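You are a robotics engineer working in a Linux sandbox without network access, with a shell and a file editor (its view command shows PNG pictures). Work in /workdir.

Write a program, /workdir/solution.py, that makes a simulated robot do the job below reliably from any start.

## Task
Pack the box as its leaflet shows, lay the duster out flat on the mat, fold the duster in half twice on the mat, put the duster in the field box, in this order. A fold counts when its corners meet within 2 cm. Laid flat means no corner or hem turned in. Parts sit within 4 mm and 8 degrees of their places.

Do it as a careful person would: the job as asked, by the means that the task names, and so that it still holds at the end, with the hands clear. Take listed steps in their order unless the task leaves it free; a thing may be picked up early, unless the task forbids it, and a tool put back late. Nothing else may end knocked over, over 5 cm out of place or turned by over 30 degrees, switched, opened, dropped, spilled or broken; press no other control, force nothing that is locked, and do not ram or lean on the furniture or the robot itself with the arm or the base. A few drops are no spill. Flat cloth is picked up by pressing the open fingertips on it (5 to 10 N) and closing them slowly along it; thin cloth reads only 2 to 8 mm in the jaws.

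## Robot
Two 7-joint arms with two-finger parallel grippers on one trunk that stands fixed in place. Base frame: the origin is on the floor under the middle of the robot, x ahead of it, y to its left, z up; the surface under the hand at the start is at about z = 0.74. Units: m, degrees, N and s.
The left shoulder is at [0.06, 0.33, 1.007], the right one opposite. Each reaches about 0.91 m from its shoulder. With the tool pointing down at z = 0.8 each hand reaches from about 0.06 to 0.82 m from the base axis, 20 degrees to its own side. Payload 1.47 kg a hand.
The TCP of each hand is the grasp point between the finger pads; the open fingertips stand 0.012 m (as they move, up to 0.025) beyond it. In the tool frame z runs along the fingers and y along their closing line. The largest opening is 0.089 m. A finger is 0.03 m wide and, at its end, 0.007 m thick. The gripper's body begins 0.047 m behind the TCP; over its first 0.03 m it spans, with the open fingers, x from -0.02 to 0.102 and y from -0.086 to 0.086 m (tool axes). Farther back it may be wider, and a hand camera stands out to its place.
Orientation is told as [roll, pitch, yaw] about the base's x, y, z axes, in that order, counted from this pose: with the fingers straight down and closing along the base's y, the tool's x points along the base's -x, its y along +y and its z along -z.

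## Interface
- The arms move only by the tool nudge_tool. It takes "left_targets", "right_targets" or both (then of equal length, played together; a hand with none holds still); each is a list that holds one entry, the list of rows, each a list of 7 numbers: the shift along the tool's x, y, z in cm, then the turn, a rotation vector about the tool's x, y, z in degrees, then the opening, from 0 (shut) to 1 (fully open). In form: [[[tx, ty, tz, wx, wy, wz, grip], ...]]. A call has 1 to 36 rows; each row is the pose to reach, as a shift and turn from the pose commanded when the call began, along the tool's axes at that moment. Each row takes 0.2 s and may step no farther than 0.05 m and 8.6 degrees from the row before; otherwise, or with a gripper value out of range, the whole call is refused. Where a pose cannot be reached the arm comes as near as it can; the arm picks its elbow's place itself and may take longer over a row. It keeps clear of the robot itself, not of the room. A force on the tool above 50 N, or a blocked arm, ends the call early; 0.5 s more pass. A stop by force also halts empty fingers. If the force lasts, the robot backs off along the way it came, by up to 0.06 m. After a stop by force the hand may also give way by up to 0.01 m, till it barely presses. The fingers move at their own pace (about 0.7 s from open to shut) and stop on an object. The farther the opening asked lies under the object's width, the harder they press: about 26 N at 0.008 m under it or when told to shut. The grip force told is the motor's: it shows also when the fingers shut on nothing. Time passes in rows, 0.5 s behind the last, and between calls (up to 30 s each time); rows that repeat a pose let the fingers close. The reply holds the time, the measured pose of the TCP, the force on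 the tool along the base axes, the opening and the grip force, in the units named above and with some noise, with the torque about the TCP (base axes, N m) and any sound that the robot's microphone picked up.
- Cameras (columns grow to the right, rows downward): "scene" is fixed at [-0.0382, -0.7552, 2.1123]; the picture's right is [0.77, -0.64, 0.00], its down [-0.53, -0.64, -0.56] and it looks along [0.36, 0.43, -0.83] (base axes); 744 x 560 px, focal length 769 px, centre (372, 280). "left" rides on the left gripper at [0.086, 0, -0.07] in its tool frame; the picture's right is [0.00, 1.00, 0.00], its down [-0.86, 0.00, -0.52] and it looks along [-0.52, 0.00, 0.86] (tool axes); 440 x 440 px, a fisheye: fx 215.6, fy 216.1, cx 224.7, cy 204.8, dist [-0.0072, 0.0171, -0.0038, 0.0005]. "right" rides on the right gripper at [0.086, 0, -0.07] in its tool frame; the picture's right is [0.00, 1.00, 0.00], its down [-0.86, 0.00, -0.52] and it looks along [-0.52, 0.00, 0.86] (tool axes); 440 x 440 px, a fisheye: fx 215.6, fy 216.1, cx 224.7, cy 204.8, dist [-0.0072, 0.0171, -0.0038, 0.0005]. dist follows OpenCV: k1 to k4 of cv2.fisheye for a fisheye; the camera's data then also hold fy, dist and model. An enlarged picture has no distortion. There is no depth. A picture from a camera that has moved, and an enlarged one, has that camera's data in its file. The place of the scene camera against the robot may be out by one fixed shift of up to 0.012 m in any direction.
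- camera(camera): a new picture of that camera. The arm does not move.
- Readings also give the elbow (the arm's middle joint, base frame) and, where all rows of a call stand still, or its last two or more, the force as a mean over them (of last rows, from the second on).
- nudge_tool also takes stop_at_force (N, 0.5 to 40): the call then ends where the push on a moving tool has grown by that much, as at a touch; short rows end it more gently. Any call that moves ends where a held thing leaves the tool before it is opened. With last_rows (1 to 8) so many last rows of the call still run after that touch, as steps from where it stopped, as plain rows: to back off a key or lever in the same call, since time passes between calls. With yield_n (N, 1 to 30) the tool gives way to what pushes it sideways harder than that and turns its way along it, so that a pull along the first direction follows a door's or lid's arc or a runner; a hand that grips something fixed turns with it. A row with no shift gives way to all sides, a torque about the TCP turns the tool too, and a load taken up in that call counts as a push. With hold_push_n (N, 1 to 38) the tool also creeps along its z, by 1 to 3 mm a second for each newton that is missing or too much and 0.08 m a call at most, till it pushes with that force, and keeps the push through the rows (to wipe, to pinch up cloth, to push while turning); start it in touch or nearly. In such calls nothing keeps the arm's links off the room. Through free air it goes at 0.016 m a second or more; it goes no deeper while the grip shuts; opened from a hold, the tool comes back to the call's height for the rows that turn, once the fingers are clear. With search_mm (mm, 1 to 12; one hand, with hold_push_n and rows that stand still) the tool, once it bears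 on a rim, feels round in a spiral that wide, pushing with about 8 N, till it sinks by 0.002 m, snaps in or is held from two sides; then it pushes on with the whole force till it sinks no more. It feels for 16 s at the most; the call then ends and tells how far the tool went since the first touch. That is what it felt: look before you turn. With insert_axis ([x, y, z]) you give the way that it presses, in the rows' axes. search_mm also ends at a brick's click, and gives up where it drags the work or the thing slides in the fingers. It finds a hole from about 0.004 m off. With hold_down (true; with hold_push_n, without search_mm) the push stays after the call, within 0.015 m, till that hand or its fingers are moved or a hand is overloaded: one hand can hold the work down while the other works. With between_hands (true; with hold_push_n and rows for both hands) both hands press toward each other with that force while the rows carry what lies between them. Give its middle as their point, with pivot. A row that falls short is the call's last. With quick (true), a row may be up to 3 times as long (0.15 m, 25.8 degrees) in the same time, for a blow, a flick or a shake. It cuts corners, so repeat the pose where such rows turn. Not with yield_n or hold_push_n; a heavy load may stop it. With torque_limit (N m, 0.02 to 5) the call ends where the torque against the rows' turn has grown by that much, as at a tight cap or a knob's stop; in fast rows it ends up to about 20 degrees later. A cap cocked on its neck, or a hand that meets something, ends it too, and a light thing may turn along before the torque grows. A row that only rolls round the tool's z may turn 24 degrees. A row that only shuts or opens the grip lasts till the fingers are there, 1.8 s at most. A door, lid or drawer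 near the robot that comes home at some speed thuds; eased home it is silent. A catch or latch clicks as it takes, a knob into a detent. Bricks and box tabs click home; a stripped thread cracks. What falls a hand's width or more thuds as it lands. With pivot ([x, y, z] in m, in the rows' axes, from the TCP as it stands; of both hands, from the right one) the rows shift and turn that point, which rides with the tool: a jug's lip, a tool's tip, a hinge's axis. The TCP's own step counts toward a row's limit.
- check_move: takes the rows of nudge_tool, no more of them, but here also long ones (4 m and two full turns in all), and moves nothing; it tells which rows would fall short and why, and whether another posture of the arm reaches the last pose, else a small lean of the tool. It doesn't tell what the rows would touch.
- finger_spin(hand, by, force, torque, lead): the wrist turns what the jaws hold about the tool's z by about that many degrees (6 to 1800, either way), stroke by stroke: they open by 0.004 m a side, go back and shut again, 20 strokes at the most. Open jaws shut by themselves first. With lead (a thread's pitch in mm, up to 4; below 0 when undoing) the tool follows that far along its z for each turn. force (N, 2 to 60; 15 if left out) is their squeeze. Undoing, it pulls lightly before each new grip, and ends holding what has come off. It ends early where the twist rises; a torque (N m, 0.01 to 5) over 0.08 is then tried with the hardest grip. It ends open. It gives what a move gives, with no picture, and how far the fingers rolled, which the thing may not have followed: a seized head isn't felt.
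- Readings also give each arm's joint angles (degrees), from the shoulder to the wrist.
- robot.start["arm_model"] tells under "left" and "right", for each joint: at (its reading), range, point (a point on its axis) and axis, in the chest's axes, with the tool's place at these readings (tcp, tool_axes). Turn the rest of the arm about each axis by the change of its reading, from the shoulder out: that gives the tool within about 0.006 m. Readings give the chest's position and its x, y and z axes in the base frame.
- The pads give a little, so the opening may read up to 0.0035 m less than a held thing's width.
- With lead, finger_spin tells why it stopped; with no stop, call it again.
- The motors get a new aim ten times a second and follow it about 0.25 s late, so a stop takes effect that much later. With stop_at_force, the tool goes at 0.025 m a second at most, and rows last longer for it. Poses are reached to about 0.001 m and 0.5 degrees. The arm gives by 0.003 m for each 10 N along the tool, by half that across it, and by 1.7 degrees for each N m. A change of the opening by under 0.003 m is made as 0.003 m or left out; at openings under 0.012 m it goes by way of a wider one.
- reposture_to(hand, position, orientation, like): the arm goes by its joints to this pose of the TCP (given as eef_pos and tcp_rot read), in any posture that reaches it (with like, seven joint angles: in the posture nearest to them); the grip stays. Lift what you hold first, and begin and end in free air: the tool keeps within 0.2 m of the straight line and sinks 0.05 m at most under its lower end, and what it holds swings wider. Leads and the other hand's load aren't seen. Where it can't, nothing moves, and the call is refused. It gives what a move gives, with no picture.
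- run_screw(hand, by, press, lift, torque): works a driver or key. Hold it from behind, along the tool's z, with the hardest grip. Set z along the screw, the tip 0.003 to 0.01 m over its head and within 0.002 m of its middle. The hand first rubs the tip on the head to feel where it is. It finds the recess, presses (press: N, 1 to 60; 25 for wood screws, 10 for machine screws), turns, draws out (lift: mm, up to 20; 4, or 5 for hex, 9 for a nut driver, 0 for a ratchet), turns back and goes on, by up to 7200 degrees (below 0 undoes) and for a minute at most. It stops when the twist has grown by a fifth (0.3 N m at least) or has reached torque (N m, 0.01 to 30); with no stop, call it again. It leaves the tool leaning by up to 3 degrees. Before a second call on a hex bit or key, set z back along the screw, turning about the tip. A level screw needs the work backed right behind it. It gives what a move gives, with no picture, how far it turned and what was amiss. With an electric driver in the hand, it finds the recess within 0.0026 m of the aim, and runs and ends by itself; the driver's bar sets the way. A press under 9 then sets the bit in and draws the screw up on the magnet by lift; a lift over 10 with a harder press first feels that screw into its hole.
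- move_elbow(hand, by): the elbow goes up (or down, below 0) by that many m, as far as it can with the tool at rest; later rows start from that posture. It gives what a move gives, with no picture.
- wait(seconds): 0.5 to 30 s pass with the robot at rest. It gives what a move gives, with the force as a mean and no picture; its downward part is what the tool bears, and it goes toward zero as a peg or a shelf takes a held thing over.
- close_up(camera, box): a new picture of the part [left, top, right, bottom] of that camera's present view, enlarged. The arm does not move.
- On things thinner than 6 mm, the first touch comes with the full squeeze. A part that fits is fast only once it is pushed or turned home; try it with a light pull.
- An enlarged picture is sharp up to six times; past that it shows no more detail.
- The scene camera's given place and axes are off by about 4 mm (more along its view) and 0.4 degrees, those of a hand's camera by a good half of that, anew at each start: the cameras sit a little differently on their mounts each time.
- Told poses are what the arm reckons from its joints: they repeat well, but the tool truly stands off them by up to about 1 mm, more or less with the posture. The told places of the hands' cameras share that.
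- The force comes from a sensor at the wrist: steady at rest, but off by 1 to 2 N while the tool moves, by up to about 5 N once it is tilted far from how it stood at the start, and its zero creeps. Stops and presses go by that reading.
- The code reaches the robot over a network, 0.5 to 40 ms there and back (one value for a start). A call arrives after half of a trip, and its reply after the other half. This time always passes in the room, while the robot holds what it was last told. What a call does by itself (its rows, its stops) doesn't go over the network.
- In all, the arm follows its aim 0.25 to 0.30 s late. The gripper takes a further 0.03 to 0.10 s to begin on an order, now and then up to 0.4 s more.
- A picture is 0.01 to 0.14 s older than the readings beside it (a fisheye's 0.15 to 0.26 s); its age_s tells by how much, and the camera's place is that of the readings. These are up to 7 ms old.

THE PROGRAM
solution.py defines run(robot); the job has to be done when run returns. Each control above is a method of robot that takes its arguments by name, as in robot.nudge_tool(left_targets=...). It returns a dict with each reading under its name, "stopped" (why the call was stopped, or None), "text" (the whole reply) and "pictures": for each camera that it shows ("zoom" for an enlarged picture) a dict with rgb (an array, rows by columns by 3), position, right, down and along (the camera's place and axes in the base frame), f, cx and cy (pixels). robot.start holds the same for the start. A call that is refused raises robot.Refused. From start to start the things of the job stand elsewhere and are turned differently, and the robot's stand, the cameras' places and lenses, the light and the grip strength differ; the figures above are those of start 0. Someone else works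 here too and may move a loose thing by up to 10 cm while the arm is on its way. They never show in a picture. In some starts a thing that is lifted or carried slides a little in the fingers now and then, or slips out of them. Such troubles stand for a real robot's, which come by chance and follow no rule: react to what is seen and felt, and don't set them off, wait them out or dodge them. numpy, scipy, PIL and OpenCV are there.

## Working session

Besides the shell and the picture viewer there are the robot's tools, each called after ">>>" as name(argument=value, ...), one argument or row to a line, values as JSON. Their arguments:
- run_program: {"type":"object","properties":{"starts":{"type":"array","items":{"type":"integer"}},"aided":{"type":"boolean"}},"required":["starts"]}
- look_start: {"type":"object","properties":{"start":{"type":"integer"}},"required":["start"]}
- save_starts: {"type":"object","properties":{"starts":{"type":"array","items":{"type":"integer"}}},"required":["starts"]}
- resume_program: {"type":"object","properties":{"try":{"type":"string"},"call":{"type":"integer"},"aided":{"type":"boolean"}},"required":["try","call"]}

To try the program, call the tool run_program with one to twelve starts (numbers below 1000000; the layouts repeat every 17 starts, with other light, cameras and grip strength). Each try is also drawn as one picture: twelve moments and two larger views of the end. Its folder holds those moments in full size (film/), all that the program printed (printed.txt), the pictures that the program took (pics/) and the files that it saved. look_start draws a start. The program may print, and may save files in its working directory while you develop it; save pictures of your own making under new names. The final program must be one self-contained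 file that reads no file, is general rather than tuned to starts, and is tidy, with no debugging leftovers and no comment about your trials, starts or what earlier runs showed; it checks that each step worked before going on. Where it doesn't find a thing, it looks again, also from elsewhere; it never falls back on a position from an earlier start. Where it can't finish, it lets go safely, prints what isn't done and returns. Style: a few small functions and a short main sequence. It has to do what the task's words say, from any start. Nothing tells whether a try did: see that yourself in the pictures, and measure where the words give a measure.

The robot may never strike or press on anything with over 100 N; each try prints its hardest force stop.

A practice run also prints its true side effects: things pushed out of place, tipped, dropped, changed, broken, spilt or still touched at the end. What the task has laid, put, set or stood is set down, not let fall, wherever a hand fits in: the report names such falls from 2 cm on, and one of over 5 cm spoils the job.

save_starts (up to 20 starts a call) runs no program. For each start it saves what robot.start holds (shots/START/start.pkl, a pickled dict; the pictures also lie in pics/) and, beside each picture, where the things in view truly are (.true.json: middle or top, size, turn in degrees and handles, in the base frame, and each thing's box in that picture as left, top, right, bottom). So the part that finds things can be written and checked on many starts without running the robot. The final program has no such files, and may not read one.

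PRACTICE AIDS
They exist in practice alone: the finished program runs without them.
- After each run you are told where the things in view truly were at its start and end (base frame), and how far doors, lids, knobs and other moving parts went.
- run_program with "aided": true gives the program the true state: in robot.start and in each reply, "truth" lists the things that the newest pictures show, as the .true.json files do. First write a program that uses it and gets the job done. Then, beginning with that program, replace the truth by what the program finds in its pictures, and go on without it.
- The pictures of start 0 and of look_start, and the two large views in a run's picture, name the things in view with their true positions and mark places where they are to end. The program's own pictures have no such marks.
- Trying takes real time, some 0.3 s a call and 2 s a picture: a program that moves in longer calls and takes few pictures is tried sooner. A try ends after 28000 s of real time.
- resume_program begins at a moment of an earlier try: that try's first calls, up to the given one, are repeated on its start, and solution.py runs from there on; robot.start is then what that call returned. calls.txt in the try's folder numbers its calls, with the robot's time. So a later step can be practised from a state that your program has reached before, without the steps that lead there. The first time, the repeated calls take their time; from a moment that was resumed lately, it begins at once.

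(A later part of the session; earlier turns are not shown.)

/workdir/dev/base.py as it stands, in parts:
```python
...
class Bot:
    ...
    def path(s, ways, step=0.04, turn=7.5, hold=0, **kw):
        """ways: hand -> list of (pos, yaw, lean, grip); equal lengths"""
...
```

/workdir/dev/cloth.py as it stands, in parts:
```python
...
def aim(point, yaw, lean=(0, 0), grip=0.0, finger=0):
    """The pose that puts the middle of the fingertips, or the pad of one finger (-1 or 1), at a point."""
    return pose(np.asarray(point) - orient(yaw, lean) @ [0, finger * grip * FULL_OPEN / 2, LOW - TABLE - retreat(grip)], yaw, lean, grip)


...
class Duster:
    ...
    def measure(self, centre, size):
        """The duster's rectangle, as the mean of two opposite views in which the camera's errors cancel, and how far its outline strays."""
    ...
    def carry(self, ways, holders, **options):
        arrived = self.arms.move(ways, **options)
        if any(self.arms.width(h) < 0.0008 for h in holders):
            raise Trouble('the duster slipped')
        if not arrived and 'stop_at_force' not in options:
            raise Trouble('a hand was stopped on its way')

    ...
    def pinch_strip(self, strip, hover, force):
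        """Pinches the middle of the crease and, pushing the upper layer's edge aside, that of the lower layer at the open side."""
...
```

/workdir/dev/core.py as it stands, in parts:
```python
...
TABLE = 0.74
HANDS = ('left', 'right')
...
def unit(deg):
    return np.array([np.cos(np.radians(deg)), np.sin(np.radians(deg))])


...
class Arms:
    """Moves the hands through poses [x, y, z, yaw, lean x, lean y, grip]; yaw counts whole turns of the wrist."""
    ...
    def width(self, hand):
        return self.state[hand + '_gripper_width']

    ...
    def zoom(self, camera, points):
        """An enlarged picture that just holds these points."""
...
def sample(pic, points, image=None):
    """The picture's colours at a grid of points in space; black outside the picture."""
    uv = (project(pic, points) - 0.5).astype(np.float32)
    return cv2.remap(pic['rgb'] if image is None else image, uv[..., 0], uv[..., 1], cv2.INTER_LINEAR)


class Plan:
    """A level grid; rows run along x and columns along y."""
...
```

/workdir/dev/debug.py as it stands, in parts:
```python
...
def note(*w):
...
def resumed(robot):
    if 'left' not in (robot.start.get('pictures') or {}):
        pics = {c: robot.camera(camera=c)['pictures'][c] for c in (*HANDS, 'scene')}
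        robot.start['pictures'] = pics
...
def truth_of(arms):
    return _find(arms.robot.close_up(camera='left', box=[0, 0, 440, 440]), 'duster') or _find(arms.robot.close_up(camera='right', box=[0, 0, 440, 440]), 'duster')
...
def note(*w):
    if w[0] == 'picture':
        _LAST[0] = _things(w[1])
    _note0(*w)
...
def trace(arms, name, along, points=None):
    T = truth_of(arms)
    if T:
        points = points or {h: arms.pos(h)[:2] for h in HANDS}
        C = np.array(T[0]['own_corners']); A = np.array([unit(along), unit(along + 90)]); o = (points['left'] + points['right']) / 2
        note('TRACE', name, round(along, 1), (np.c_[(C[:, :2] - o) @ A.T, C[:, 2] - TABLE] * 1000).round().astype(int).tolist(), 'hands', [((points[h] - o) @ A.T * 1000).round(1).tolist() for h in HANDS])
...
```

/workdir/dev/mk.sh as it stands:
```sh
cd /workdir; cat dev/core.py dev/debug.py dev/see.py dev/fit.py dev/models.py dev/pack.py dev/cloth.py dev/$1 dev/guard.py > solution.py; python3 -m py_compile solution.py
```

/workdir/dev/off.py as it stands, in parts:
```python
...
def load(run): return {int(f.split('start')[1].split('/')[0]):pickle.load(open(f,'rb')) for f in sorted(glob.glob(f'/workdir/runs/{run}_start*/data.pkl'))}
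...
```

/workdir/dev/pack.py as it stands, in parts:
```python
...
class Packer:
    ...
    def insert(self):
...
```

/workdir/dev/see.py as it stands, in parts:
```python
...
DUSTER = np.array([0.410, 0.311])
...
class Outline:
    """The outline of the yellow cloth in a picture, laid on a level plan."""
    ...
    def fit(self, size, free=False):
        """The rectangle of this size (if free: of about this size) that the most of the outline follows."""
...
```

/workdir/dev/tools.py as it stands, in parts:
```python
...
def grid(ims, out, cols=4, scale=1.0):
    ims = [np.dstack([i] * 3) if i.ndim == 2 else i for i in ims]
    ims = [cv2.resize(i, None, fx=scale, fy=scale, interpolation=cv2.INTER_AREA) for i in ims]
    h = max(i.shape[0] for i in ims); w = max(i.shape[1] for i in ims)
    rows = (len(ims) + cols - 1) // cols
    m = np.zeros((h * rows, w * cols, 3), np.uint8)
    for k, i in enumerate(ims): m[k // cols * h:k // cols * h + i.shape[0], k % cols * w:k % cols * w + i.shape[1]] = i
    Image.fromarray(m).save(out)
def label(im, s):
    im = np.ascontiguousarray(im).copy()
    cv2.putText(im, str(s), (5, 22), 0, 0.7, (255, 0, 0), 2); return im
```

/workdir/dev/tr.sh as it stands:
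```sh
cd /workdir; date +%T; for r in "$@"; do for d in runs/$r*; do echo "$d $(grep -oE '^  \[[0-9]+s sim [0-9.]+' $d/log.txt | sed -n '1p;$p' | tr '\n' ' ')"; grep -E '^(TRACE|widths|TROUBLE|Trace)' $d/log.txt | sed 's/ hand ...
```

```bash
cd /workdir && sed -n 235,262p dev/cloth.py; cat shots/0/pics/*scene*.true.json | python3 -c "
import json,sys
d=json.load(sys.stdin)
for t in (d['things'] if isinstance(d,dict) else d):
    if t['name'] in ('duster',) : print(json.dumps(t))
"; ls runs/065_start1; cat runs/065_start1/printed.txt | head
```

```text
    def grab(self, outline, middle):
        """Takes the duster with one hand, by a tip or in its middle."""
        spots = [(p + 0.025 * unit(heading), angle * 0.001 - dist(p, outline.centre) + 5 * max(0, p[0] - 0.64))
                 for p, heading, angle in outline.tips(widest=170)] + [(outline.centre, -1 if middle else 1)]
        choices = [(cost + 0.2 * wrist_span(h, [*p, 0.87]), h, Nip(p, 0, 180 + 20 * SIDE[h], 0.6)) for p, cost in spots for h in HANDS]
        choices = [c for c in choices if self.in_reach(c[1], c[2].at(0))]
        if not choices:
            raise Trouble('the duster lies out of reach')
        _, hand, nip = min(choices, key=lambda c: c[0])
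        show('heap', draw(outline, [nip.point]))  # debug
        self.arms.move({OTHER[hand]: [self.parked(OTHER[hand])]}, quick=True)
        if self.pinch({hand: nip}, 8):
            raise Trouble('the pinch does not take')
        return hand

    def trail(self, holder):
        """Hangs the duster from one hand, draws its lowest tip out on the mat and takes that with the other hand."""
        arms, picker, s = self.arms, OTHER[holder], SIDE[holder]
        top = np.array([0.46, self.mat[1] - 0.06 * s, 1.29])
        watch = pose([0.45, self.mat[1] - 0.36 * s, 1.04], 180 - 90 * s, (0, 28 * s), 1)
        self.carry({holder: [reaching(holder, (arms.pos(holder) + top) / 2, arms.now(holder)[3]), reaching(holder, top, 180)],
                    picker: [watch]}, [holder])
        length = self.hang_length(holder)
        note('hang', length)  # debug
        a = [0.46, top[1], min(top[2], LOW + length + 0.03)]
        b = [0.46, self.mat[1] + (0.25 if s > 0 else -0.23), max(LOW + length - 0.15, 0.8)]
        view = self.viewpoint(picker, np.array([0.46, self.mat[1] - 0.14 * s]), 1.04)
{"name": "duster", "centre": [0.694, 0.086, 0.761], "corners": [[0.756, -0.043, 0.77], [0.741, 0.162, 0.745], [0.618, 0.177, 0.764], [0.661, 0.01, 0.749]], "top_z": 0.81, "own_corners": [[0.65, 0.173, 0.741], [0.605, 0.092, 0.754], [0.756, -0.012, 0.8], [0.741, 0.162, 0.745]], "lies_open": 0.17, "box": [331, 164, 440, 233]}
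calls.txt
data.pkl
dbg01_None.png
dbg02_heap.png
dbg03_trail.png
dbg04_trail.png
dbg05_trail.png
dbg06_W.png
dbg07_unfurled.png
dbg08_hold.png
dbg09_redrawn.png
dbg10_ironed.png
dbg11_measure.png
dbg12_measure.png
dbg13_in.png
dbg14_pinched.png
dbg15_hang.png
dbg16_measure.png
dbg17_corner.png
dbg18_corner.png
dbg19_end.png
film
film.png
log.txt
pics
printed.txt
solution.py
```

```bash
cd /workdir && python3 dev/folds.py 065 076 077 078 079 080 081 082 083 084 085 | cut -c1-330; sh dev/tr.sh 083 084 085 | cut -c1-200
```

```text
065_0 fold1 417x157 s3 a12 [-3,0,2] [-8,0,6] | fold 217x165 s11 max 50 [[-13,-11,0],[-16,-12,9],[23,17,1],[6,6,11]] | stowed 217x165 s11 max 22 [[-4,-8,6],[4,-4,11],[10,8,10],[-10,4,19]]
065_1 fold1 415x157 s3 a12 [-2,-2,2] [-7,2,12] | fold 213x162 s9 max 38 [[-18,-18,0],[8,9,0],[12,6,1],[-2,3,16]] | stowed 213x162 s9 max 26 [[-9,-14,6],[8,2,6],[9,4,11],[-7,8,20]]
065_2 fold1 419x158 s4 a12 [-3,1,4] [-13,8,5] | fold 216x161 s7 max 29 [[-12,-8,0],[9,12,0],[13,-2,0],[-10,-2,5]] | stowed 216x161 s7 max 26 [[-6,-11,6],[10,3,6],[4,-3,6],[-10,12,17]]
065_3 fold1 413x156 s9 a12 [-2,0,6] [-6,-1,13] | fold 212x160 s5 max 21 [[-9,-7,0],[5,9,0],[8,0,1],[-4,-3,15]] | stowed 212x160 s5 max 21 [[-7,-8,6],[6,8,6],[5,-2,7],[-3,2,22]]
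065_4 fold1 419x156 s4 a12 [-6,-2,9] [-7,-3,6] | fold 209x160 s5 max 21 [[4,-7,8],[4,10,8],[-7,-6,0],[-2,3,6]] | stowed 209x160 s5 max 21 [[2,-8,10],[4,12,10],[-8,-4,6],[2,0,7]]
065_7 fold1 414x155 s7 a12 [-6,-6,4] [12,3,2] | fold 212x161 s9 max 48 [[20,-12,0],[4,-9,5],[-23,9,0],[-2,12,0]] | stowed 212x161 s9 max 40 [[15,-3,10],[-24,-13,6],[1,4,6],[7,11,11]]
065_11 fold1 421x157 s3 a13 [-7,-4,1] [-7,-2,1] | fold 217x165 s8 max 25 [[8,-6,0],[-2,-11,11],[-3,4,2],[-3,13,12]] | stowed 217x165 s8 max 21 [[10,1,11],[-4,2,15],[-10,-9,10],[4,5,6]]
065_14 fold1 414x155 s8 a12 [-3,1,8] [-14,-2,1] | fold1 389x156 s9 a13 [-2,-1,8] [-13,-3,1] | fold 210x157 s5 max 22 [[-9,-10,0],[7,4,0],[10,1,2],[-8,5,6]] | stowed 210x157 s5 max 17 [[-2,-5,6],[4,1,6],[6,-2,8],[-8,6,12]]
065_15 fold1 418x155 s5 a12 [-7,-2,1] [-11,5,14] | fold 213x161 s12 max 26 [[-6,5,0],[3,4,0],[10,-9,6],[-7,0,24]] | stowed 213x161 s12 max 36 [[-10,-13,9],[3,0,6],[9,-1,18],[-2,14,31]]
076_1 fold 210x159 s3 max 32 [[-8,-5,0],[0,-6,0],[7,-5,3],[1,16,22]]
077_7 fold 207x155 s4 max 22 [[2,-7,14],[3,14,9],[-3,-3,0],[-2,-3,7]]
078_7 fold1 385x156 s6 a14 [-3,-5,3] [12,2,2]
079_7 fold 207x156 s4 max 35 [[5,-6,14],[6,20,8],[-13,-9,2],[3,-6,7]] | drag 207x156 s4 max 34 [[4,-5,15],[7,19,8],[-13,-8,2],[2,-5,7]] | stowed 207x156 s4 max 22 [[5,-3,21],[-1,13,15],[-5,-7,7],[2,-4,13]]
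081_7 fold 209x156 s12 max 31 [[14,-2,9],[-6,-1,8],[-16,-1,2],[8,4,6]]
082_7 fold 209x160 s6 max 31 [[8,12,17],[-7,2,7],[-9,-11,5],[8,-3,7]]
083_7 fold 211x156 s5 max 20 [[7,-4,12],[-4,0,11],[-10,-3,6],[7,7,7]] | fold 210x156 s4 max 19 [[6,-2,12],[-3,-3,10],[-8,-2,0],[5,8,7]]
084_1 fold 212x160 s2 max 26 [[-9,-4,0],[2,-2,0],[4,-6,2],[3,12,16]] | fold 210x161 s5 max 23 [[-8,0,0],[3,1,0],[5,-2,1],[0,1,22]]
085_7 fold 214x158 s6 max 30 [[11,1,9],[-5,4,9],[-13,-13,3],[7,9,6]]
20:47:29
runs/083_start7   [7s sim 186.1   [258s sim 244.7 
strip 12.2 [[212,-45,4],[200,-48,2],[-210,-52,5],[-204,-47,1]]
pinch2 12.2 [[194,-49,4],[181,-50,1],[-190,-53,4],[-187,-46,1]]
widths {'left': 0.0024,'right': 0.0037}
hang2 12.2 [[-2,-57,20],[4,-52,34],[-31,-53,23],[-12,-49,22]]
widths {'left': 0.0024,'right': 0.0037}
down 12.2 [[202,-61,14],[193,-57,13],[186,-59,7],[203,-49,9]]
runs/084_start1   [8s sim 201.6   [280s sim 275.8 
strip 12.6 [[-211,-51,8],[-208,-49,6],[208,-51,1],[202,-49,13]]
pinch2 12.6 [[-190,-55,8],[-190,-52,6],[193,-50,1],[187,-46,14]]
widths {'left': 0.0061,'right': 0.0037}
hang2 12.6 [[-32,-52,29],[-14,-62,28],[-9,-62,26],[13,-43,29]]
widths {'left': 0.0061,'right': 0.0024}
drag 12.6 [[40,-59,1],[55,-57,1],[64,-63,1],[69,-47,5]]
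down 12.6 [[189,-58,1],[200,-56,1],[202,-60,3],[202,-42,17]]
runs/085_start7   [6s sim 186.2   [153s sim 229.1 
strip 12.2 [[212,-46,4],[200,-49,2],[-210,-53,5],[-204,-47,1]]
pinch2 12.2 [[193,-49,4],[181,-52,1],[-190,-55,5],[-187,-50,1]]
widths {'left': 0.0024,'right': 0.0024}
hang2 12.2 [[-13,-53,20],[-4,-54,40],[-35,-68,37],[-15,-51,23]]
widths {'left': 0.0024,'right': 0.002}
drag 12.2 [[54,-67,4],[39,-59,5],[20,-73,4],[48,-56,2]]
down 12.2 [[198,-66,10],[182,-62,9],[173,-77,4],[194,-58,7]]
083_7 fold 211x156 s5 max 20 [[7,-4,12],[-4,0,11],[-10,-3,6],[7,7,7]] | fold 210x156 s4 max 19 [[6,-2,12],[-3,-3,10],[-8,-2,0],[5,8,7]]
084_1 fold 212x160 s2 max 26 [[-9,-4,0],[2,-2,0],[4,-6,2],[3,12,16]] | fold 210x161 s5 max 23 [[-8,0,0],[3,1,0],[5,-2,1],[0,1,22]]
085_7 fold 214x158 s6 max 30 [[11,1,9],[-5,4,9],[-13,-13,3],[7,9,6]]
```

```bash
cd /workdir && for p in "076_start1 077_start7" "077_start7 079_start7" "077_start7 083_start7" "083_start7 084_start1"; do set -- $p; echo "=== $1 vs $2"; diff runs/$1/solution.py runs/$2/solution.py | cut -c1-200; done; sh dev/tr.sh 076 077 079 | cut -c1-200
```

```text
=== 076_start1 vs 077_start7
=== 077_start7 vs 079_start7
1709d1708
<         side(arms, 'pinched')  # debug
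1731c1730
<         for lean in (22, 30):
---
>         for lean in (25,):
1747d1745
<         study(self, packet)  # debug
1758,1761c1756,1757
<         for yaw in (90, 270):  # debug
<             arms.aim_camera({'right': self.viewpoint('right', np.array(bay[:2]) + [0.03, 0], 1.0, yaw)})  # debug
<             keep('box', arms.zoom('right', square(bay, (0.13, 0.15))), arms)  # debug
<         show('end', _KEPT[-2]['pic']['rgb'])  # debug
---
>         meet(arms, 'stowed')  # debug
> 
1770c1766,1778
<     d.second_fold(d.measure(C[:, :2].mean(0) + 0.077 * unit(102), DUSTER * [1.01, 0.51]))
---
>     p = d.second_fold(d.measure(C[:, :2].mean(0) + 0.077 * unit(102), DUSTER * [1.01, 0.51]))
>     r = p.rect
>     corner = {h: r.at(1, -1) for h in HANDS}
>     trace(arms, 'laid', p.along, corner)
>     arms.move({'left': [d.parked('left')]}, quick=True)
>     q = pose([*r.at(0.65, -0.3), LOW + 0.008], p.along + 90)
>     d.touch({'right': q}, 2.5)
>     q = arms.now('right')
>     arms.send({'right': [shifted(q, p.along - 90, t) for t in (0.003, 0.006, 0.009, 0.012)]}, hold_push_n=2.5)
>     d.lift_off(['right'])
>     trace(arms, 'dragged', p.along, corner)
>     meet(arms, 'drag')
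>     d.stow(p, [0.3435, mat[1] - 0.445])
=== 077_start7 vs 083_start7
1709d1708
<         side(arms, 'pinched')  # debug
1724,1738c1723,1732
<         across = unit(strip.along + 90)
<         spots = {'left': nips['left'].point, 'right': nips['right'].point - PULL * across}
<         way = lambda legs: {h: [pose([*(spots[h] + u * unit(strip.along)), LOW + z], nips[h].yaw) for u, z in legs] for h in HANDS}
<         self.carry(way([(0, 0.09), (0, 0.22)]), HANDS, step=0.028)
<         trace(self.arms, 'lifted', strip.along)  # debug
<         note('widths', {h: self.arms.width(h) for h in nips})  # debug
<         upright = way([(0, 0.22)])['right'][0]
<         for lean in (22, 30):
<             tilted = aim([*spots['right'], TABLE + 0.22], nips['right'].yaw, lean * across)
<             self.carry({'right': [tilted, tilted, tilted, upright]}, HANDS)
<             trace(self.arms, 'tilted', strip.along)  # debug
<             note('widths', {h: self.arms.width(h) for h in nips}, self.arms.force('right'))  # debug
<             if self.arms.width('right') < 0.0022:
<                 break
<         self.carry(way([(0.14, 0.22)]), HANDS, step=0.028)
---
>         arms, along, across = self.arms, unit(strip.along), unit(strip.along + 90)
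>         both = arms.width('left') > 0.0033
>         spots = {'left': nips['left'].point, 'right': nips['right'].point - PULL * both * across}
>         way = lambda *legs: {h: [aim([*(spots[h] + u * along), TABLE + z], nips[h].yaw, lean * along) for u, z, lean in legs] for h in HANDS}
>         self.carry(way((0, 0.09, 0), (0.01, 0.22, 0), (0.17, 0.22, 0)), HANDS, step=0.028)
>         if both:
>             # The upper layer's edge catches in the right jaws and hangs too high; tipping them draws it out.
>             upright = way((0.17, 0.22, 0))['right'][0]
>             tipped = aim([*(spots['right'] + 0.17 * along), TABLE + 0.22], nips['right'].yaw, 25 * across)
>             self.carry({'right': [tipped, tipped, tipped, upright]}, HANDS)
1740,1742c1734,1750
<         self.carry(way([(0.12, 0.205), (0.045, 0.16), (-0.025, 0.1), (-0.105, 0.025), (-0.14, 0.008)]), HANDS, step=0.025)
<         self.release(HANDS)
<         return self.check_fold(strip.rect.centre - 0.04 * unit(strip.along), DUSTER * 0.51)
---
>         note('widths', {h: self.arms.width(h) for h in nips})  # debug
>         self.carry(way((0.15, 0.205, 0), (0.075, 0.16, 8), (0.005, 0.1, 18), (-0.06, 0.04, 25), (-0.1, 0.018, 25)), HANDS, step=0.025)
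>         trace(self.arms, 'down', strip.along)  # debug
>         arms.move({h: [arms.but(h, grip=0.25)] for h in HANDS})
>         arms.move({h: [shifted(arms.now(h), strip.along, -0.02, 0.03), shifted(arms.now(h), strip.along, 0, 0.11) * [1, 1, 1, 1, 0, 0, 1]] for h in HANDS}, step=0.02)
>         return self.check_fold(strip.rect.centre - 0.01 * along, DUSTER * 0.51)
> 
>     def smooth(self, packet):
>         """Holds the folded duster down by its first crease and strokes the top layer's slack out to the open side."""
>         arms, rect = self.arms, packet.rect
>         spot = lambda v: [*(rect.at(0.72, 0) + v * rect.axes[1]), LOW + 0.008]
>         poses = {'left': pose(spot(rect.size[1] / 2 + 0.003), packet.along + 270), 'right': pose(spot(-0.03), packet.along + 90)}
>         self.touch(poses, 3)
>         arms.send({'left': [arms.now('left')] * 4}, hold_push_n=10, hold_down=True)
>         q = arms.now('right')
>         arms.send({'right': [shifted(q, packet.along - 85, t) for t in np.linspace(0.004, 0.04, 9)]}, hold_push_n=3)
>         self.lift_off(HANDS)
1747d1754
<         study(self, packet)  # debug
1758,1761c1765,1766
<         for yaw in (90, 270):  # debug
<             arms.aim_camera({'right': self.viewpoint('right', np.array(bay[:2]) + [0.03, 0], 1.0, yaw)})  # debug
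<             keep('box', arms.zoom('right', square(bay, (0.13, 0.15))), arms)  # debug
<         show('end', _KEPT[-2]['pic']['rgb'])  # debug
---
>         meet(arms, 'stowed')  # debug
> 
1763c1768
< CAP, INSET, LAP, PULL = 999, 0.045, 0.010, 0.005
---
> CAP, INSET, LAP, PULL = 999, 0.045, 0.011, 0.005
1770c1775,1777
<     d.second_fold(d.measure(C[:, :2].mean(0) + 0.077 * unit(102), DUSTER * [1.01, 0.51]))
---
>     p = d.second_fold(d.measure(C[:, :2].mean(0) + 0.077 * unit(102), DUSTER * [1.01, 0.51]))
>     d.smooth(p)
>     p = d.check_fold(p.rect.centre, DUSTER * 0.51)
=== 083_start7 vs 084_start1
1727c1727
<         self.carry(way((0, 0.09, 0), (0.01, 0.22, 0), (0.17, 0.22, 0)), HANDS, step=0.028)
---
>         self.carry(way((0, 0.09, 0), (0.01, 0.22, 0), (0.19, 0.22, 0)), HANDS, step=0.028)
1730,1731c1730,1731
<             upright = way((0.17, 0.22, 0))['right'][0]
<             tipped = aim([*(spots['right'] + 0.17 * along), TABLE + 0.22], nips['right'].yaw, 25 * across)
---
>             upright = way((0.19, 0.22, 0))['right'][0]
>             tipped = aim([*(spots['right'] + 0.19 * along), TABLE + 0.22], nips['right'].yaw, 25 * across)
1735c1735,1737
<         self.carry(way((0.15, 0.205, 0), (0.075, 0.16, 8), (0.005, 0.1, 18), (-0.06, 0.04, 25), (-0.1, 0.018, 25)), HANDS, step=0.025)
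---
>         self.carry(way((0.18, 0.205, 0), (0.14, 0.18, 0), (0.045, 0.168, 5)), HANDS, step=0.025)
>         trace(self.arms, 'drag', strip.along)  # debug
>         self.carry(way((-0.02, 0.11, 15), (-0.08, 0.04, 22), (-0.115, 0.018, 22)), HANDS, step=0.025)
20:50:06
runs/076_start1   [5s sim 201.6   [163s sim 246.8 
strip 12.6 [[-211,-50,8],[-208,-49,6],[208,-51,1],[202,-48,13]]
pinch2 12.6 [[-191,-55,8],[-191,-53,6],[192,-50,1],[185,-48,14]]
widths {'left': 0.0061,'right': 0.0024}
lifted 12.6 [[-28,-70,39],[-12,-54,23],[-5,-52,20],[11,-58,42]]
widths {'left': 0.0048,'right': 0.0024}
tilted 12.6 [[-29,-55,31],[-11,-60,28],[-7,-59,26],[16,-40,29]]
widths {'left': 0.0048,'right': 0.0024} [-0.1  2.2  0.2]
tilted 12.6 [[-29,-52,29],[-10,-59,27],[-5,-58,25],[16,-38,27]]
widths {'left': 0.0048,'right': 0.002} [-0.3  1.4 -0.4]
hang2 12.6 [[-42,-45,31],[-17,-54,27],[-13,-55,25],[10,-36,27]]
runs/077_start7   [6s sim 186.2   [191s sim 232.9 
strip 12.2 [[212,-45,4],[200,-48,2],[-210,-52,5],[-204,-46,1]]
pinch2 12.2 [[194,-49,4],[182,-52,2],[-190,-54,5],[-187,-48,1]]
widths {'left': 0.0027,'right': 0.0027}
lifted 12.2 [[5,-51,20],[15,-42,30],[-16,-52,24],[2,-48,23]]
widths {'left': 0.0024,'right': 0.0024}
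tilted 12.2 [[5,-58,24],[11,-44,31],[-15,-56,26],[1,-54,27]]
widths {'left': 0.0024,'right': 0.0024} [ 0.  -0.1  0.1]
tilted 12.2 [[3,-60,25],[10,-43,30],[-17,-55,25],[0,-56,28]]
widths {'left': 0.0024,'right': 0.0024} [-0.3  0.4  0.3]
hang2 12.2 [[23,-54,25],[26,-35,29],[-7,-48,24],[19,-49,28]]
runs/079_start7   [6s sim 186.1   [326s sim 268.3 
strip 12.2 [[212,-46,4],[200,-48,2],[-210,-53,5],[-204,-47,1]]
pinch2 12.2 [[193,-49,4],[181,-50,2],[-190,-55,5],[-186,-48,1]]
widths {'left': 0.002,'right': 0.0027}
lifted 12.2 [[0,-51,21],[8,-36,31],[-22,-56,29],[-5,-51,25]]
widths {'left': 0.002,'right': 0.0024}
tilted 12.2 [[-3,-58,24],[4,-35,31],[-27,-58,30],[-8,-57,28]]
widths {'left': 0.002,'right': 0.0024} [ 0.2 -0.1  0.1]
hang2 12.2 [[16,-55,26],[17,-32,32],[-12,-55,30],[8,-54,29]]
laid 10.4 [[-3,0,15],[-1,26,9],[-20,-3,3],[-5,0,8]]
dragged 10.4 [[-4,-9,16],[-2,15,9],[-22,-12,3],[-6,-8,8]]
widths {'right': 0.0075}
widths 0.0037
076_1 fold 210x159 s3 max 32 [[-8,-5,0],[0,-6,0],[7,-5,3],[1,16,22]]
077_7 fold 207x155 s4 max 22 [[2,-7,14],[3,14,9],[-3,-3,0],[-2,-3,7]]
079_7 fold 207x156 s4 max 35 [[5,-6,14],[6,20,8],[-13,-9,2],[3,-6,7]] | drag 207x156 s4 max 34 [[4,-5,15],[7,19,8],[-13,-8,2],[2,-5,7]] | stowed 207x156 s4 max 22 [[5,-3,21],[-1,13,15],[-5,-7,7],[2,-4
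```

```bash
cd /workdir && cat > dev/x35.py <<'EOF'


CAP, INSET, LAP, PULL = 999, 0.045, 0.011, 0.005
def run(robot):
    resumed(robot)
    arms = Arms(robot)
    mat = np.array([0.482, 0.024])
    d = Duster(arms, mat)
    C = np.array(truth_of(arms)[0]['own_corners'])
    strip = d.measure(C[:, :2].mean(0) + 0.077 * unit(102), DUSTER * [1.01, 0.51])
    nips = d.pinch_strip(strip, 0.003, 7)
    along, across = unit(strip.along), unit(strip.along + 90)
    def way(legs, pull=PULL, dz=0, du=0, tilt=0):
        spots = {'left': nips['left'].point, 'right': nips['right'].point - pull * across + du * along}
        return {h: [aim([*(spots[h] + u * along), TABLE + z + dz * (h == 'right') * min(1, z / 0.1)], nips[h].yaw, lean * along + tilt * across * (h == 'right') * min(1, z / 0.08)) for u, z, lean in legs] for h in HANDS}
    top = [(0.19, 0.22, 0)]
    d.carry(way([(0, 0.09, 0), (0.01, 0.22, 0)] + top), HANDS, step=0.028)
    trace(arms, 'lifted', strip.along)
    for lean in (22, 30):
        tipped = way(top, tilt=lean)['right']
        d.carry({'right': tipped * 3 + way(top)['right']}, HANDS)
    trace(arms, 'tilted', strip.along)
    note('widths', {h: arms.width(h) for h in HANDS})
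    A = [(0.17, 0.205, 0), (0.095, 0.16, 0), (0.025, 0.1, 0), (-0.055, 0.025, 0), (-0.09, 0.008, 0)]
    V = [('plain', A, {}, 0.025),
         ('tilt20', A, dict(tilt=20), 0.025),
         ('up12', A, dict(dz=0.012), 0.025),
         ('lead15', A, dict(du=-0.015), 0.025),
         ('lag15', A, dict(du=0.015), 0.025),
         ('fast', A, {}, 0.05),
         ('lean', [(0.17, 0.205, 10), (0.095, 0.16, 25), (0.025, 0.1, 30), (-0.055, 0.025, 25), (-0.09, 0.018, 22)], {}, 0.025),
         ('steep', [(0.17, 0.205, 0), (0.14, 0.17, 0), (0.10, 0.1, 0), (0.02, 0.025, 0), (-0.09, 0.008, 0)], {}, 0.025),
         ('sag', A, dict(pull=-0.004), 0.025),
         ('plain', A, {}, 0.025)]
    for name, legs, kw, step in V:
        d.carry(way(top + legs, **kw), HANDS, step=step)
        trace(arms, name, strip.along)
        if name in ('plain', 'lean'):
            d.carry(way([(-0.15, legs[-1][1], legs[-1][2])], **kw), HANDS, step=0.02)
            trace(arms, name + '+drag', strip.along)
        d.carry(way([(-0.06, 0.1, 0), (0.03, 0.22, 0)] + top), HANDS, step=0.04)
    note('widths', {h: arms.width(h) for h in HANDS})
EOF
cat > dev/rel.py <<'EOF'
import sys,glob,ast,numpy as np
# corners relative to BI, named by where they lay in the strip
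for run in sys.argv[1:]:
  for d in sorted(glob.glob(f'/workdir/runs/{run}_start*'),key=lambda d:int(d.split('start')[-1])):
    print(d.split('/')[-1]); order=None
    for l in open(d+'/log.txt'):
        if l.startswith(('widths','TROUBLE')): print('   ',l.strip()[:100])
        if not l.startswith('TRACE'): continue
        name=l.split()[1]; C=np.array(ast.literal_eval(l[l.index('[['):l.index(' hands')]))
        if name=='flat':
            top=set(np.argsort(C[:,1])[:2]); continue
        if name in('pinch1','hang1','pinch2'): continue
        if name=='strip':
            if 'top' not in dir() or order is None and not any(k.startswith('TRACE flat') for k in open(d+'/log.txt')):
                top={'1':{0,3},'7':{1,2}}[d.split('start')[-1]]
            key=lambda up,plus:[i for i in range(4) if (i in top)==up and (C[i,0]>0)==plus][0]
            order=[key(True,False),key(False,False),key(False,True),key(True,True)]
            S=C[order]; print('    strip  BO-BI',(S[0]-S[1]).tolist(),'TO-TI',(S[3]-S[2]).tolist(),order); continue
        if order is None: continue
        S=C[order]; R=S-[*S[1,:2],0]
        D=np.linalg.norm(S[:,None]-S,axis=2).max(); Dxy=np.linalg.norm(S[:,None,:2]-S[:,:2],axis=2).max()
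        print(f'    {name:12s} BO {str(R[0].tolist()):16s} TI {str(R[2].tolist()):16s} TO {str(R[3].tolist()):16s} BIz {S[1,2]:2d} xy {Dxy:.0f} 3d {D:.0f}')
EOF
sh dev/mk.sh x35.py && python3 dev/rel.py 084 085
```

```text
084_start1
    strip  BO-BI [-3, -2, 2] TO-TI [-6, 2, 12] [0, 1, 2, 3]
    widths {'left': 0.0061, 'right': 0.0037}
    hang2        BO [-18, 10, 29]    TI [5, 0, 26]       TO [27, 19, 29]     BIz 28 xy 46 3d 46
    widths {'left': 0.0061, 'right': 0.0024}
    drag         BO [-15, -2, 1]     TI [9, -6, 1]       TO [14, 10, 5]      BIz  1 xy 31 3d 32
    down         BO [-11, -2, 1]     TI [2, -4, 3]       TO [2, 14, 17]      BIz  1 xy 21 3d 26
085_start7
    strip  BO-BI [-6, -6, 4] TO-TI [-12, -3, -2] [2, 3, 0, 1]
    widths {'left': 0.0024, 'right': 0.0024}
    hang2        BO [-20, -17, 37]   TI [2, -2, 20]      TO [11, -3, 40]     BIz 23 xy 34 3d 34
    widths {'left': 0.0024, 'right': 0.002}
    drag         BO [-28, -17, 4]    TI [6, -11, 4]      TO [-9, -3, 5]      BIz  2 xy 35 3d 35
    down         BO [-21, -19, 4]    TI [4, -8, 10]      TO [-12, -4, 9]     BIz  7 xy 28 3d 28
```

>>> resume_program(
  try="065_start7",
  call=102,
  aided=true,
)

```text
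start 7: the program ran to its end; ended at 303 s after 60 calls; force stops 0; side effects: pit cloth is still touched; picture: runs/086_start7/film.png
truly, at the start (base frame, m): flight pack middle [0.472, -0.585, 0.795], turned -90.0 degrees; flight pack middle [0.597, -0.318, 0.795], turned 163.0 degrees; glue bottle middle [0.671, -0.346, 0.791], turned 14.0 degrees; propeller tube middle [0.554, -0.459, 0.807], turned 107.0 degrees; cell checker middle [0.664, -0.404, 0.778], turned 81.0 degrees; duster middle [0.58, 0.056, 0.76], its own corners [[0.527, 0.15, 0.741], [0.481, 0.082, 0.748], [0.683, -0.082, 0.741], [0.572, 0.126, 0.747]], 20% lying open; mat top [0.482, 0.024, 0.74], turned -90.0 degrees; field box top [0.343, -0.421, 0.746], turned -90.0 degrees; charging chart middle [0.243, -0.764, 0.873], turned 0.0 degrees; field box middle [0.375, -0.421, 0.763], turned -90.0 degrees
truly, at the end (base frame, m): flight pack middle [0.472, -0.585, 0.795], turned -90.0 degrees; flight pack middle [0.597, -0.318, 0.795], turned 163.0 degrees; glue bottle middle [0.671, -0.346, 0.791], turned 14.0 degrees; propeller tube middle [0.554, -0.459, 0.807], turned 107.0 degrees; cell checker middle [0.664, -0.404, 0.778], turned 81.0 degrees; duster middle [0.648, 0.052, 0.865], its own corners [[0.676, -0.021, 0.765], [0.679, -0.027, 0.789], [0.65, -0.015, 0.759], [0.666, -0.018, 0.774]], 6% lying open; mat top [0.482, 0.024, 0.74], turned -90.0 degrees; field box top [0.343, -0.421, 0.746], turned -90.0 degrees; teal t-shirt middle [0.881, 0.114, 0.779], its own corners (two of the hem, then the upper outer ends) [[0.8, 0.119, 0.746], [0.876, 0.137, 0.745], [0.897, 0.015, 0.745], [0.82, 0.187, 0.747]], the middle of its top edge [0.973, 0.061, 0.746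], 17% lying open; laundry tub middle [0.872, 0.104, 0.782], turned -90.0 degrees; carton of spinners middle [0.937, -0.076, 1.238], turned -88.0 degrees; field box leaflet middle [0.859, -0.324, 0.873], turned -84.0 degrees; carton of collets middle [0.937, -0.178, 1.234], turned -93.0 degrees
```

```bash
cd /workdir && python3 dev/rel.py 086
```

```text
086_start7
    strip  BO-BI [-6, -5, 4] TO-TI [-12, -3, -2] [2, 3, 0, 1]
    widths {'left': 0.002, 'right': 0.0031}
    lifted       BO [-17, -5, 28]    TI [5, -2, 18]      TO [20, 11, 28]     BIz 22 xy 40 3d 40
    tilted       BO [-16, 3, 35]     TI [4, -3, 27]      TO [22, 24, 34]     BIz 31 xy 43 3d 43
    widths {'left': 0.002, 'right': 0.002}
    plain        BO [-5, 0, 2]       TI [6, 1, 15]       TO [11, 35, 7]      BIz  8 xy 38 3d 39
    plain+drag   BO [-6, 0, 2]       TI [5, 0, 15]       TO [10, 35, 7]      BIz  8 xy 38 3d 39
    tilt20       BO [-7, -4, 3]      TI [8, 0, 16]       TO [10, 26, 10]     BIz  8 xy 34 3d 35
    up12         BO [-7, -4, 5]      TI [10, 5, 19]      TO [13, 26, 12]     BIz  9 xy 36 3d 37
    lead15       BO [0, 0, 1]        TI [6, -9, 10]      TO [10, 9, 10]      BIz  8 xy 18 3d 18
    lag15        BO [-8, -5, 2]      TI [8, 3, 16]       TO [2, 20, 11]      BIz  7 xy 27 3d 28
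    fast         BO [4, 3, 2]        TI [7, -4, 12]      TO [-11, 1, 10]     BIz  9 xy 19 3d 19
    lean         BO [8, 9, 1]        TI [7, -11, 9]      TO [-11, -7, 9]     BIz  7 xy 25 3d 26
    lean+drag    BO [8, 9, 1]        TI [6, -11, 10]     TO [-10, -7, 9]     BIz  7 xy 24 3d 25
    steep        BO [7, 5, 2]        TI [5, -9, 10]      TO [0, -2, 11]      BIz  8 xy 14 3d 16
    sag          BO [10, 5, 2]       TI [6, -7, 10]      TO [-1, -2, 11]     BIz  8 xy 13 3d 16
    plain        BO [11, 9, 3]       TI [5, -6, 11]      TO [-3, -2, 12]     BIz  8 xy 18 3d 20
    plain+drag   BO [12, 9, 3]       TI [6, -6, 11]      TO [-2, -2, 12]     BIz  8 xy 18 3d 20
    widths {'left': 0.002, 'right': 0.0024}
```

```bash
cd /workdir && python3 - <<'EOF'
s=open('dev/x35.py').read()
a=s.index("    V = ["); b=s.index("    for name, legs")
s=s[:a]+"""    V = [('plain', A, {}, 0.025),
         ('plain', A, {}, 0.025),
         ('fast', A, {}, 0.05),
         ('lead15', A, dict(du=-0.015), 0.025),
         ('plain', A, {}, 0.025),
         ('lean', [(0.17, 0.205, 10), (0.095, 0.16, 25), (0.025, 0.1, 30), (-0.055, 0.025, 25), (-0.09, 0.018, 22)], {}, 0.025),
         ('plain', A, {}, 0.025)]
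"""+s[b:]
s=s.replace("if name in ('plain', 'lean'):","if 0:")
open('dev/x35.py','w').write(s)
EOF
sh dev/mk.sh x35.py
```

```text
(no output)
```

>>> resume_program(
  try="065_start1",
  call=110,
  aided=true,
)

```text
start 1: the program ran to its end; ended at 292 s after 46 calls; force stops 0; side effects: pit cloth is still touched; picture: runs/087_start1/film.png
truly, at the start (base frame, m): flight pack middle [0.572, -0.334, 0.795], turned -120.0 degrees; flight pack middle [0.675, -0.358, 0.795], turned 35.0 degrees; glue bottle middle [0.562, -0.432, 0.791], turned 102.0 degrees; propeller tube middle [0.646, -0.458, 0.807], turned 151.0 degrees; cell checker middle [0.619, -0.533, 0.778], turned 120.0 degrees; duster middle [0.592, 0.066, 0.761], its own corners [[0.542, 0.159, 0.741], [0.497, 0.099, 0.747], [0.696, -0.058, 0.741], [0.589, 0.12, 0.749]], 20% lying open; mat top [0.482, 0.024, 0.74], turned -90.0 degrees; field box top [0.343, -0.421, 0.746], turned -90.0 degrees; charging chart middle [0.243, -0.764, 0.873], turned 0.0 degrees; field box middle [0.375, -0.421, 0.763], turned -90.0 degrees
truly, at the end (base frame, m): flight pack middle [0.572, -0.334, 0.795], turned -120.0 degrees; flight pack middle [0.675, -0.358, 0.795], turned 35.0 degrees; glue bottle middle [0.562, -0.432, 0.791], turned 102.0 degrees; propeller tube middle [0.646, -0.458, 0.807], turned 151.0 degrees; cell checker middle [0.619, -0.533, 0.778], turned 120.0 degrees; duster middle [0.649, 0.048, 0.865], its own corners [[0.654, -0.031, 0.769], [0.662, -0.028, 0.771], [0.669, -0.029, 0.767], [0.684, -0.013, 0.772]], 6% lying open; mat top [0.482, 0.024, 0.74], turned -90.0 degrees; field box top [0.343, -0.421, 0.746], turned -90.0 degrees; teal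 t-shirt middle [0.881, 0.114, 0.779], its own corners (two of the hem, then the upper outer ends) [[0.8, 0.119, 0.746], [0.876, 0.137, 0.745], [0.897, 0.015, 0.745], [0.82, 0.187, 0.747]], the middle of its top edge [0.973, 0.061, 0.746], 17% lying open; laundry tub middle [0.872, 0.104, 0.782], turned -90.0 degrees; field box leaflet middle [0.831, -0.359, 0.873], turned -97.0 degrees; carton of collets middle [0.937, -0.178, 1.234], turned -93.0 degrees; carton of straps middle [0.937, -0.288, 1.228], turned -88.0 degrees
```

```bash
cd /workdir && python3 dev/rel.py 087; ls runs/087_start1/film runs/086_start7/film
```

```text
087_start1
    strip  BO-BI [-3, -2, 2] TO-TI [-6, 2, 12] [0, 1, 2, 3]
    widths {'left': 0.0061, 'right': 0.0037}
    lifted       BO [-15, -12, 36]   TI [7, -1, 19]      TO [21, -6, 40]     BIz 21 xy 36 3d 37
    tilted       BO [-16, 11, 30]    TI [6, -1, 26]      TO [28, 19, 28]     BIz 28 xy 45 3d 45
    widths {'left': 0.0061, 'right': 0.0024}
    plain        BO [-9, 0, 1]       TI [4, -3, 4]       TO [6, 20, 15]      BIz  1 xy 25 3d 29
    plain        BO [-8, 1, 1]       TI [5, -2, 4]       TO [3, 15, 16]      BIz  1 xy 18 3d 23
    fast         BO [-9, -1, 1]      TI [4, -2, 3]       TO [3, 13, 16]      BIz  1 xy 18 3d 24
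    lead15       BO [-5, -11, 1]     TI [16, -17, 8]     TO [17, -2, 18]     BIz  1 xy 24 3d 29
    plain        BO [-7, 1, 1]       TI [7, -2, 4]       TO [6, 12, 17]      BIz  1 xy 17 3d 23
    lean         BO [-3, 4, 1]       TI [6, -4, 5]       TO [4, 8, 17]       BIz  1 xy 12 3d 18
    plain        BO [-5, 1, 1]       TI [6, -1, 6]       TO [6, 13, 17]      BIz  1 xy 16 3d 23
    widths {'left': 0.0041, 'right': 0.0024}
runs/086_start7/film:
00_184s.png
01_185s.png
02_195s.png
03_208s.png
04_221s.png
05_235s.png
06_235s.png
07_249s.png
08_264s.png
09_280s.png
10_299s.png
11_303s.png

runs/087_start1/film:
00_199s.png
01_200s.png
02_200s.png
03_211s.png
04_227s.png
05_240s.png
06_240s.png
07_255s.png
08_270s.png
09_288s.png
10_288s.png
11_292s.png
```

```bash
cd /workdir && cat dev/tools.py && cat > dev/t_chir.py <<'EOF'
import sys,pickle,glob
sys.path.insert(0,'dev')
src=''.join(open(f'dev/{n}.py').read() for n in ('core','see'))
exec(src)
tiles=[]
for d in sorted(glob.glob('runs/065_start*'),key=lambda d:int(d.split('start')[-1])):
    try: K=pickle.load(open(d+'/data.pkl','rb'))
    except Exception: continue
    print(d,[(k['name'],round(k['time'])) for k in K][:6])
for d in sorted(glob.glob('runs/065_start*'),key=lambda d:int(d.split('start')[-1]))[:6]:
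    print(d,sorted(glob.glob(d+'/pics/*.png'))[-30:][:3],len(glob.glob(d+'/pics/*.png')))
EOF
python3 dev/t_chir.py; ls runs/065_start1/pics | tr '\n' ' '
```

```text
import json, glob, os, pickle
import numpy as np, cv2
from PIL import Image
def load(png):
    d = json.load(open(png[:-4] + '.json'))
    for k in ('position', 'right', 'down', 'along', 'dist'):
        if k in d: d[k] = np.array(d[k])
    d['rgb'] = np.array(Image.open(png).convert('RGB'))
    return d
def grid(ims, out, cols=4, scale=1.0):
    ims = [np.dstack([i] * 3) if i.ndim == 2 else i for i in ims]
    ims = [cv2.resize(i, None, fx=scale, fy=scale, interpolation=cv2.INTER_AREA) for i in ims]
    h = max(i.shape[0] for i in ims); w = max(i.shape[1] for i in ims)
    rows = (len(ims) + cols - 1) // cols
    m = np.zeros((h * rows, w * cols, 3), np.uint8)
    for k, i in enumerate(ims): m[k // cols * h:k // cols * h + i.shape[0], k % cols * w:k % cols * w + i.shape[1]] = i
    Image.fromarray(m).save(out)
def label(im, s):
    im = np.ascontiguousarray(im).copy()
    cv2.putText(im, str(s), (5, 22), 0, 0.7, (255, 0, 0), 2); return im
runs/065_start0 [('measure', 229), ('measure', 232), ('measure', 263), ('measure', 266), ('corner', 268), ('corner', 270)]
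runs/065_start1 [('measure', 197), ('measure', 200), ('measure', 234), ('measure', 239), ('corner', 241), ('corner', 243)]
runs/065_start2 [('measure', 214), ('measure', 218), ('measure', 250), ('measure', 253), ('corner', 256), ('corner', 257)]
runs/065_start3 [('measure', 217), ('measure', 221), ('measure', 250), ('measure', 254), ('corner', 256), ('corner', 258)]
runs/065_start4 [('measure', 188), ('measure', 192), ('measure', 225), ('measure', 229), ('corner', 231), ('corner', 233)]
runs/065_start7 [('measure', 180), ('measure', 185), ('measure', 216), ('measure', 221), ('corner', 224), ('corner', 225)]
runs/065_start11 [('measure', 211), ('measure', 215), ('measure', 247), ('measure', 251), ('corner', 253), ('corner', 255)]
runs/065_start14 [('measure', 204), ('measure', 208), ('measure', 231), ('measure', 234), ('measure', 267), ('measure', 270)]
runs/065_start15 [('measure', 376), ('measure', 380), ('measure', 415), ('measure', 419), ('corner', 421), ('corner', 423)]
runs/065_start0 ['runs/065_start0/pics/095_zoom.png', 'runs/065_start0/pics/096_zoom.png', 'runs/065_start0/pics/116_zoom.png'] 44
runs/065_start1 ['runs/065_start1/pics/078_zoom.png', 'runs/065_start1/pics/079_zoom.png', 'runs/065_start1/pics/097_zoom.png'] 41
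runs/065_start2 ['runs/065_start2/pics/085_zoom.png', 'runs/065_start2/pics/086_zoom.png', 'runs/065_start2/pics/103_zoom.png'] 42
runs/065_start3 ['runs/065_start3/pics/086_zoom.png', 'runs/065_start3/pics/087_zoom.png', 'runs/065_start3/pics/108_zoom.png'] 42
runs/065_start4 ['runs/065_start4/pics/049_zoom.png', 'runs/065_start4/pics/064_zoom.png', 'runs/065_start4/pics/085_zoom.png'] 40
runs/065_start6 ['runs/065_start6/pics/033_zoom.png', 'runs/065_start6/pics/045_right.png', 'runs/065_start6/pics/048_zoom.png'] 38
000_left.json 000_left.png 000_right.json 000_right.png 000_scene.json 000_scene.png 003_zoom.json 003_zoom.png 004_zoom.json 004_zoom.png 014_right.json 014_right.png 017_zoom.json 017_zoom.png 029_left.json 029_left.png 032_zoom.json 032_zoom.png 041_zoom.json 041_zoom.png 056_zoom.json 056_zoom.png 078_zoom.json 078_zoom.png 079_zoom.json 079_zoom.png 097_zoom.json 097_zoom.png 098_zoom.json 098_zoom.png 113_zoom.json 113_zoom.png 114_zoom.json 114_zoom.png 116_zoom.json 116_zoom.png 119_zoom.json 119_zoom.png 120_zoom.json 120_zoom.png 126_zoom.json 126_zoom.png 128_zoom.json 128_zoom.png 134_zoom.json 134_zoom.png 137_zoom.json 137_zoom.png 138_zoom.json 138_zoom.png 139_zoom.json 139_zoom.png 146_zoom.json 146_zoom.png 151_zoom.json 151_zoom.png 152_zoom.json 152_zoom.png 153_zoom.json 153_zoom.png 155_zoom.json 155_zoom.png 156_zoom.json 156_zoom.png 157_zoom.json 157_zoom.png 163_zoom.json 163_zoom.png 167_zoom.json 167_zoom.png 168_zoom.json 168_zoom.png 170_zoom.json 170_zoom.png 172_zoom.json 172_zoom.png 185_zoom.json 185_zoom.png 188_zoom.json 188_zoom.png 189_zoom.json 189_zoom.png 
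```

```bash
cd /workdir && cat > dev/t_chir.py <<'EOF'
import sys,pickle,glob,re,ast
sys.path.insert(0,'dev')
src=''.join(open(f'dev/{n}.py').read() for n in ('core','see'))
exec(src)
from tools import load,grid,label
tiles=[]
for d in sorted(glob.glob('runs/065_start*'),key=lambda d:int(d.split('start')[-1])):
    L=[l for l in open(d+'/log.txt') if l.startswith('TRACE flat')]
    if not L: continue
    flat=[]
    for p in sorted(glob.glob(d+'/pics/*zoom.png')):
        pic=load(p)
        if abs(pic['position'][2]-1.175)<0.02 or abs(pic['position'][2]-1.19)<0.02:
            try: o=Outline(pic,Plan(np.array([0.51,0.06]),(0.33,0.36),TABLE+0.004))
            except Trouble: continue
            if o.area/DUSTER.prod()>0.975: flat.append((p,pic,o))
    print(d,[(p[-12:-9],pic['rgb'].shape[:2],pic['position'].round(2).tolist()) for p,pic,o in flat],L[0][6:90])
    if flat:
        p,pic,o=flat[-1]; r=o.fit(DUSTER,True)
        u,v=np.meshgrid(np.arange(-0.23,0.23,0.001),np.arange(0.18,-0.18,-0.001))
        P=np.dstack([r.centre+np.dstack([u,v])@r.axes,np.full_like(u,TABLE+0.004)])
        g=sample(pic,P).astype(np.float32)[...,:2].mean(2)
        g=cv2.GaussianBlur(g,(0,0),1.5); m=np.median(g[60:300,60:400])
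        tiles.append(label(np.dstack([np.uint8(np.clip(128+(g/m-1)*900,0,255))]*3),d.split('start')[-1]+f' {r.angle:.0f}'))
grid(tiles,'tmp/m.png',3)
EOF
python3 dev/t_chir.py
```

```text
runs/065_start0 [('116', (440, 440), [0.5, 0.15, 1.19]), ('117', (440, 440), [0.5, 0.15, 1.19]), ('131', (440, 440), [0.5, 0.15, 1.19]), ('132', (440, 440), [0.5, 0.15, 1.19]), ('134', (440, 440), [0.48, 0.15, 1.18]), ('137', (440, 440), [0.48, -0.1, 1.18]), ('138', (440, 440), [0.48, -0.1, 1.18])] flat 1.2 [[-211, -161, 1], [-204, 156, 7], [211, 156, 1], [203, -156, 9]] hands [[19
runs/065_start1 [('097', (440, 440), [0.5, 0.15, 1.19]), ('098', (440, 440), [0.5, 0.15, 1.19]), ('113', (440, 440), [0.5, 0.15, 1.19]), ('114', (440, 440), [0.5, 0.15, 1.19]), ('116', (440, 440), [0.49, 0.16, 1.18]), ('119', (440, 440), [0.49, -0.09, 1.18]), ('120', (440, 440), [0.49, -0.09, 1.18])] flat 2.0 [[-211, -158, 6], [-207, 159, 1], [208, 160, 1], [202, -154, 12]] hands [[1
runs/065_start2 [('103', (440, 440), [0.5, 0.25, 1.19]), ('119', (440, 440), [0.5, 0.25, 1.19]), ('120', (440, 440), [0.5, 0.25, 1.19]), ('122', (440, 440), [0.48, 0.22, 1.18]), ('125', (440, 440), [0.48, -0.04, 1.18]), ('126', (440, 440), [0.48, -0.04, 1.18])] flat -0.1 [[-210, -161, 2], [-207, 154, 1], [208, 155, 7], [196, -150, 1]] hands [[1
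runs/065_start3 [('108', (440, 440), [0.5, 0.15, 1.19]), ('109', (440, 440), [0.5, 0.15, 1.19]), ('125', (440, 440), [0.5, 0.15, 1.19]), ('126', (440, 440), [0.5, 0.15, 1.19]), ('128', (440, 440), [0.47, 0.17, 1.18]), ('131', (440, 440), [0.47, -0.09, 1.18]), ('132', (440, 440), [0.47, -0.09, 1.18])] flat -3.3 [[-209, -158, 6], [-207, 159, 3], [210, 160, 1], [202, -155, 13]] hands [[
runs/065_start4 [('085', (440, 440), [0.5, 0.15, 1.19]), ('103', (440, 440), [0.5, 0.15, 1.19]), ('104', (440, 440), [0.5, 0.15, 1.19]), ('106', (440, 440), [0.41, 0.14, 1.18]), ('109', (440, 440), [0.41, -0.11, 1.18]), ('110', (440, 440), [0.41, -0.11, 1.18])] flat 91.6 [[210, 160, 5], [206, -158, 1], [-209, -158, 6], [-199, 152, 18]] hands [[
runs/065_start7 [('083', (440, 440), [0.5, 0.15, 1.19]), ('100', (440, 440), [0.5, 0.15, 1.19]), ('101', (440, 440), [0.5, 0.15, 1.19]), ('104', (440, 440), [0.53, 0.15, 1.18]), ('107', (440, 440), [0.53, -0.1, 1.18]), ('108', (440, 440), [0.53, -0.1, 1.18])] flat 91.4 [[208, 160, 1], [201, -151, 1], [-210, -159, 1], [-206, 158, 6]] hands [[1
runs/065_start11 [('102', (440, 440), [0.5, 0.15, 1.19]), ('103', (440, 440), [0.5, 0.15, 1.19]), ('117', (440, 440), [0.5, 0.15, 1.19]), ('118', (440, 440), [0.5, 0.15, 1.19]), ('120', (440, 440), [0.52, 0.15, 1.18]), ('123', (440, 440), [0.52, -0.1, 1.18]), ('124', (440, 440), [0.52, -0.1, 1.18])] flat 90.5 [[211, 160, 9], [207, -157, 1], [-209, -156, 1], [-197, 153, 23]] hands [[
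runs/065_start14 [('119', (440, 440), [0.5, 0.2, 1.19]), ('120', (440, 440), [0.5, 0.2, 1.19]), ('123', (440, 440), [0.48, 0.19, 1.18]), ('127', (440, 440), [0.48, -0.06, 1.18]), ('128', (440, 440), [0.48, -0.06, 1.18])] flat -0.3 [[-210, -161, 6], [-207, 157, 1], [210, 159, 3], [196, -147, 1]] hands [[1
runs/065_start15 [('203', (440, 440), [0.5, 0.15, 1.19]), ('204', (440, 440), [0.5, 0.15, 1.19]), ('218', (440, 440), [0.5, 0.15, 1.19]), ('219', (440, 440), [0.5, 0.15, 1.19]), ('221', (440, 440), [0.55, 0.16, 1.18]), ('224', (440, 440), [0.55, -0.09, 1.18]), ('225', (440, 440), [0.55, -0.09, 1.18])] flat 86.0 [[-212, -157, 1], [-207, 154, 7], [208, 160, 1], [198, -151, 18]] hands [[
```

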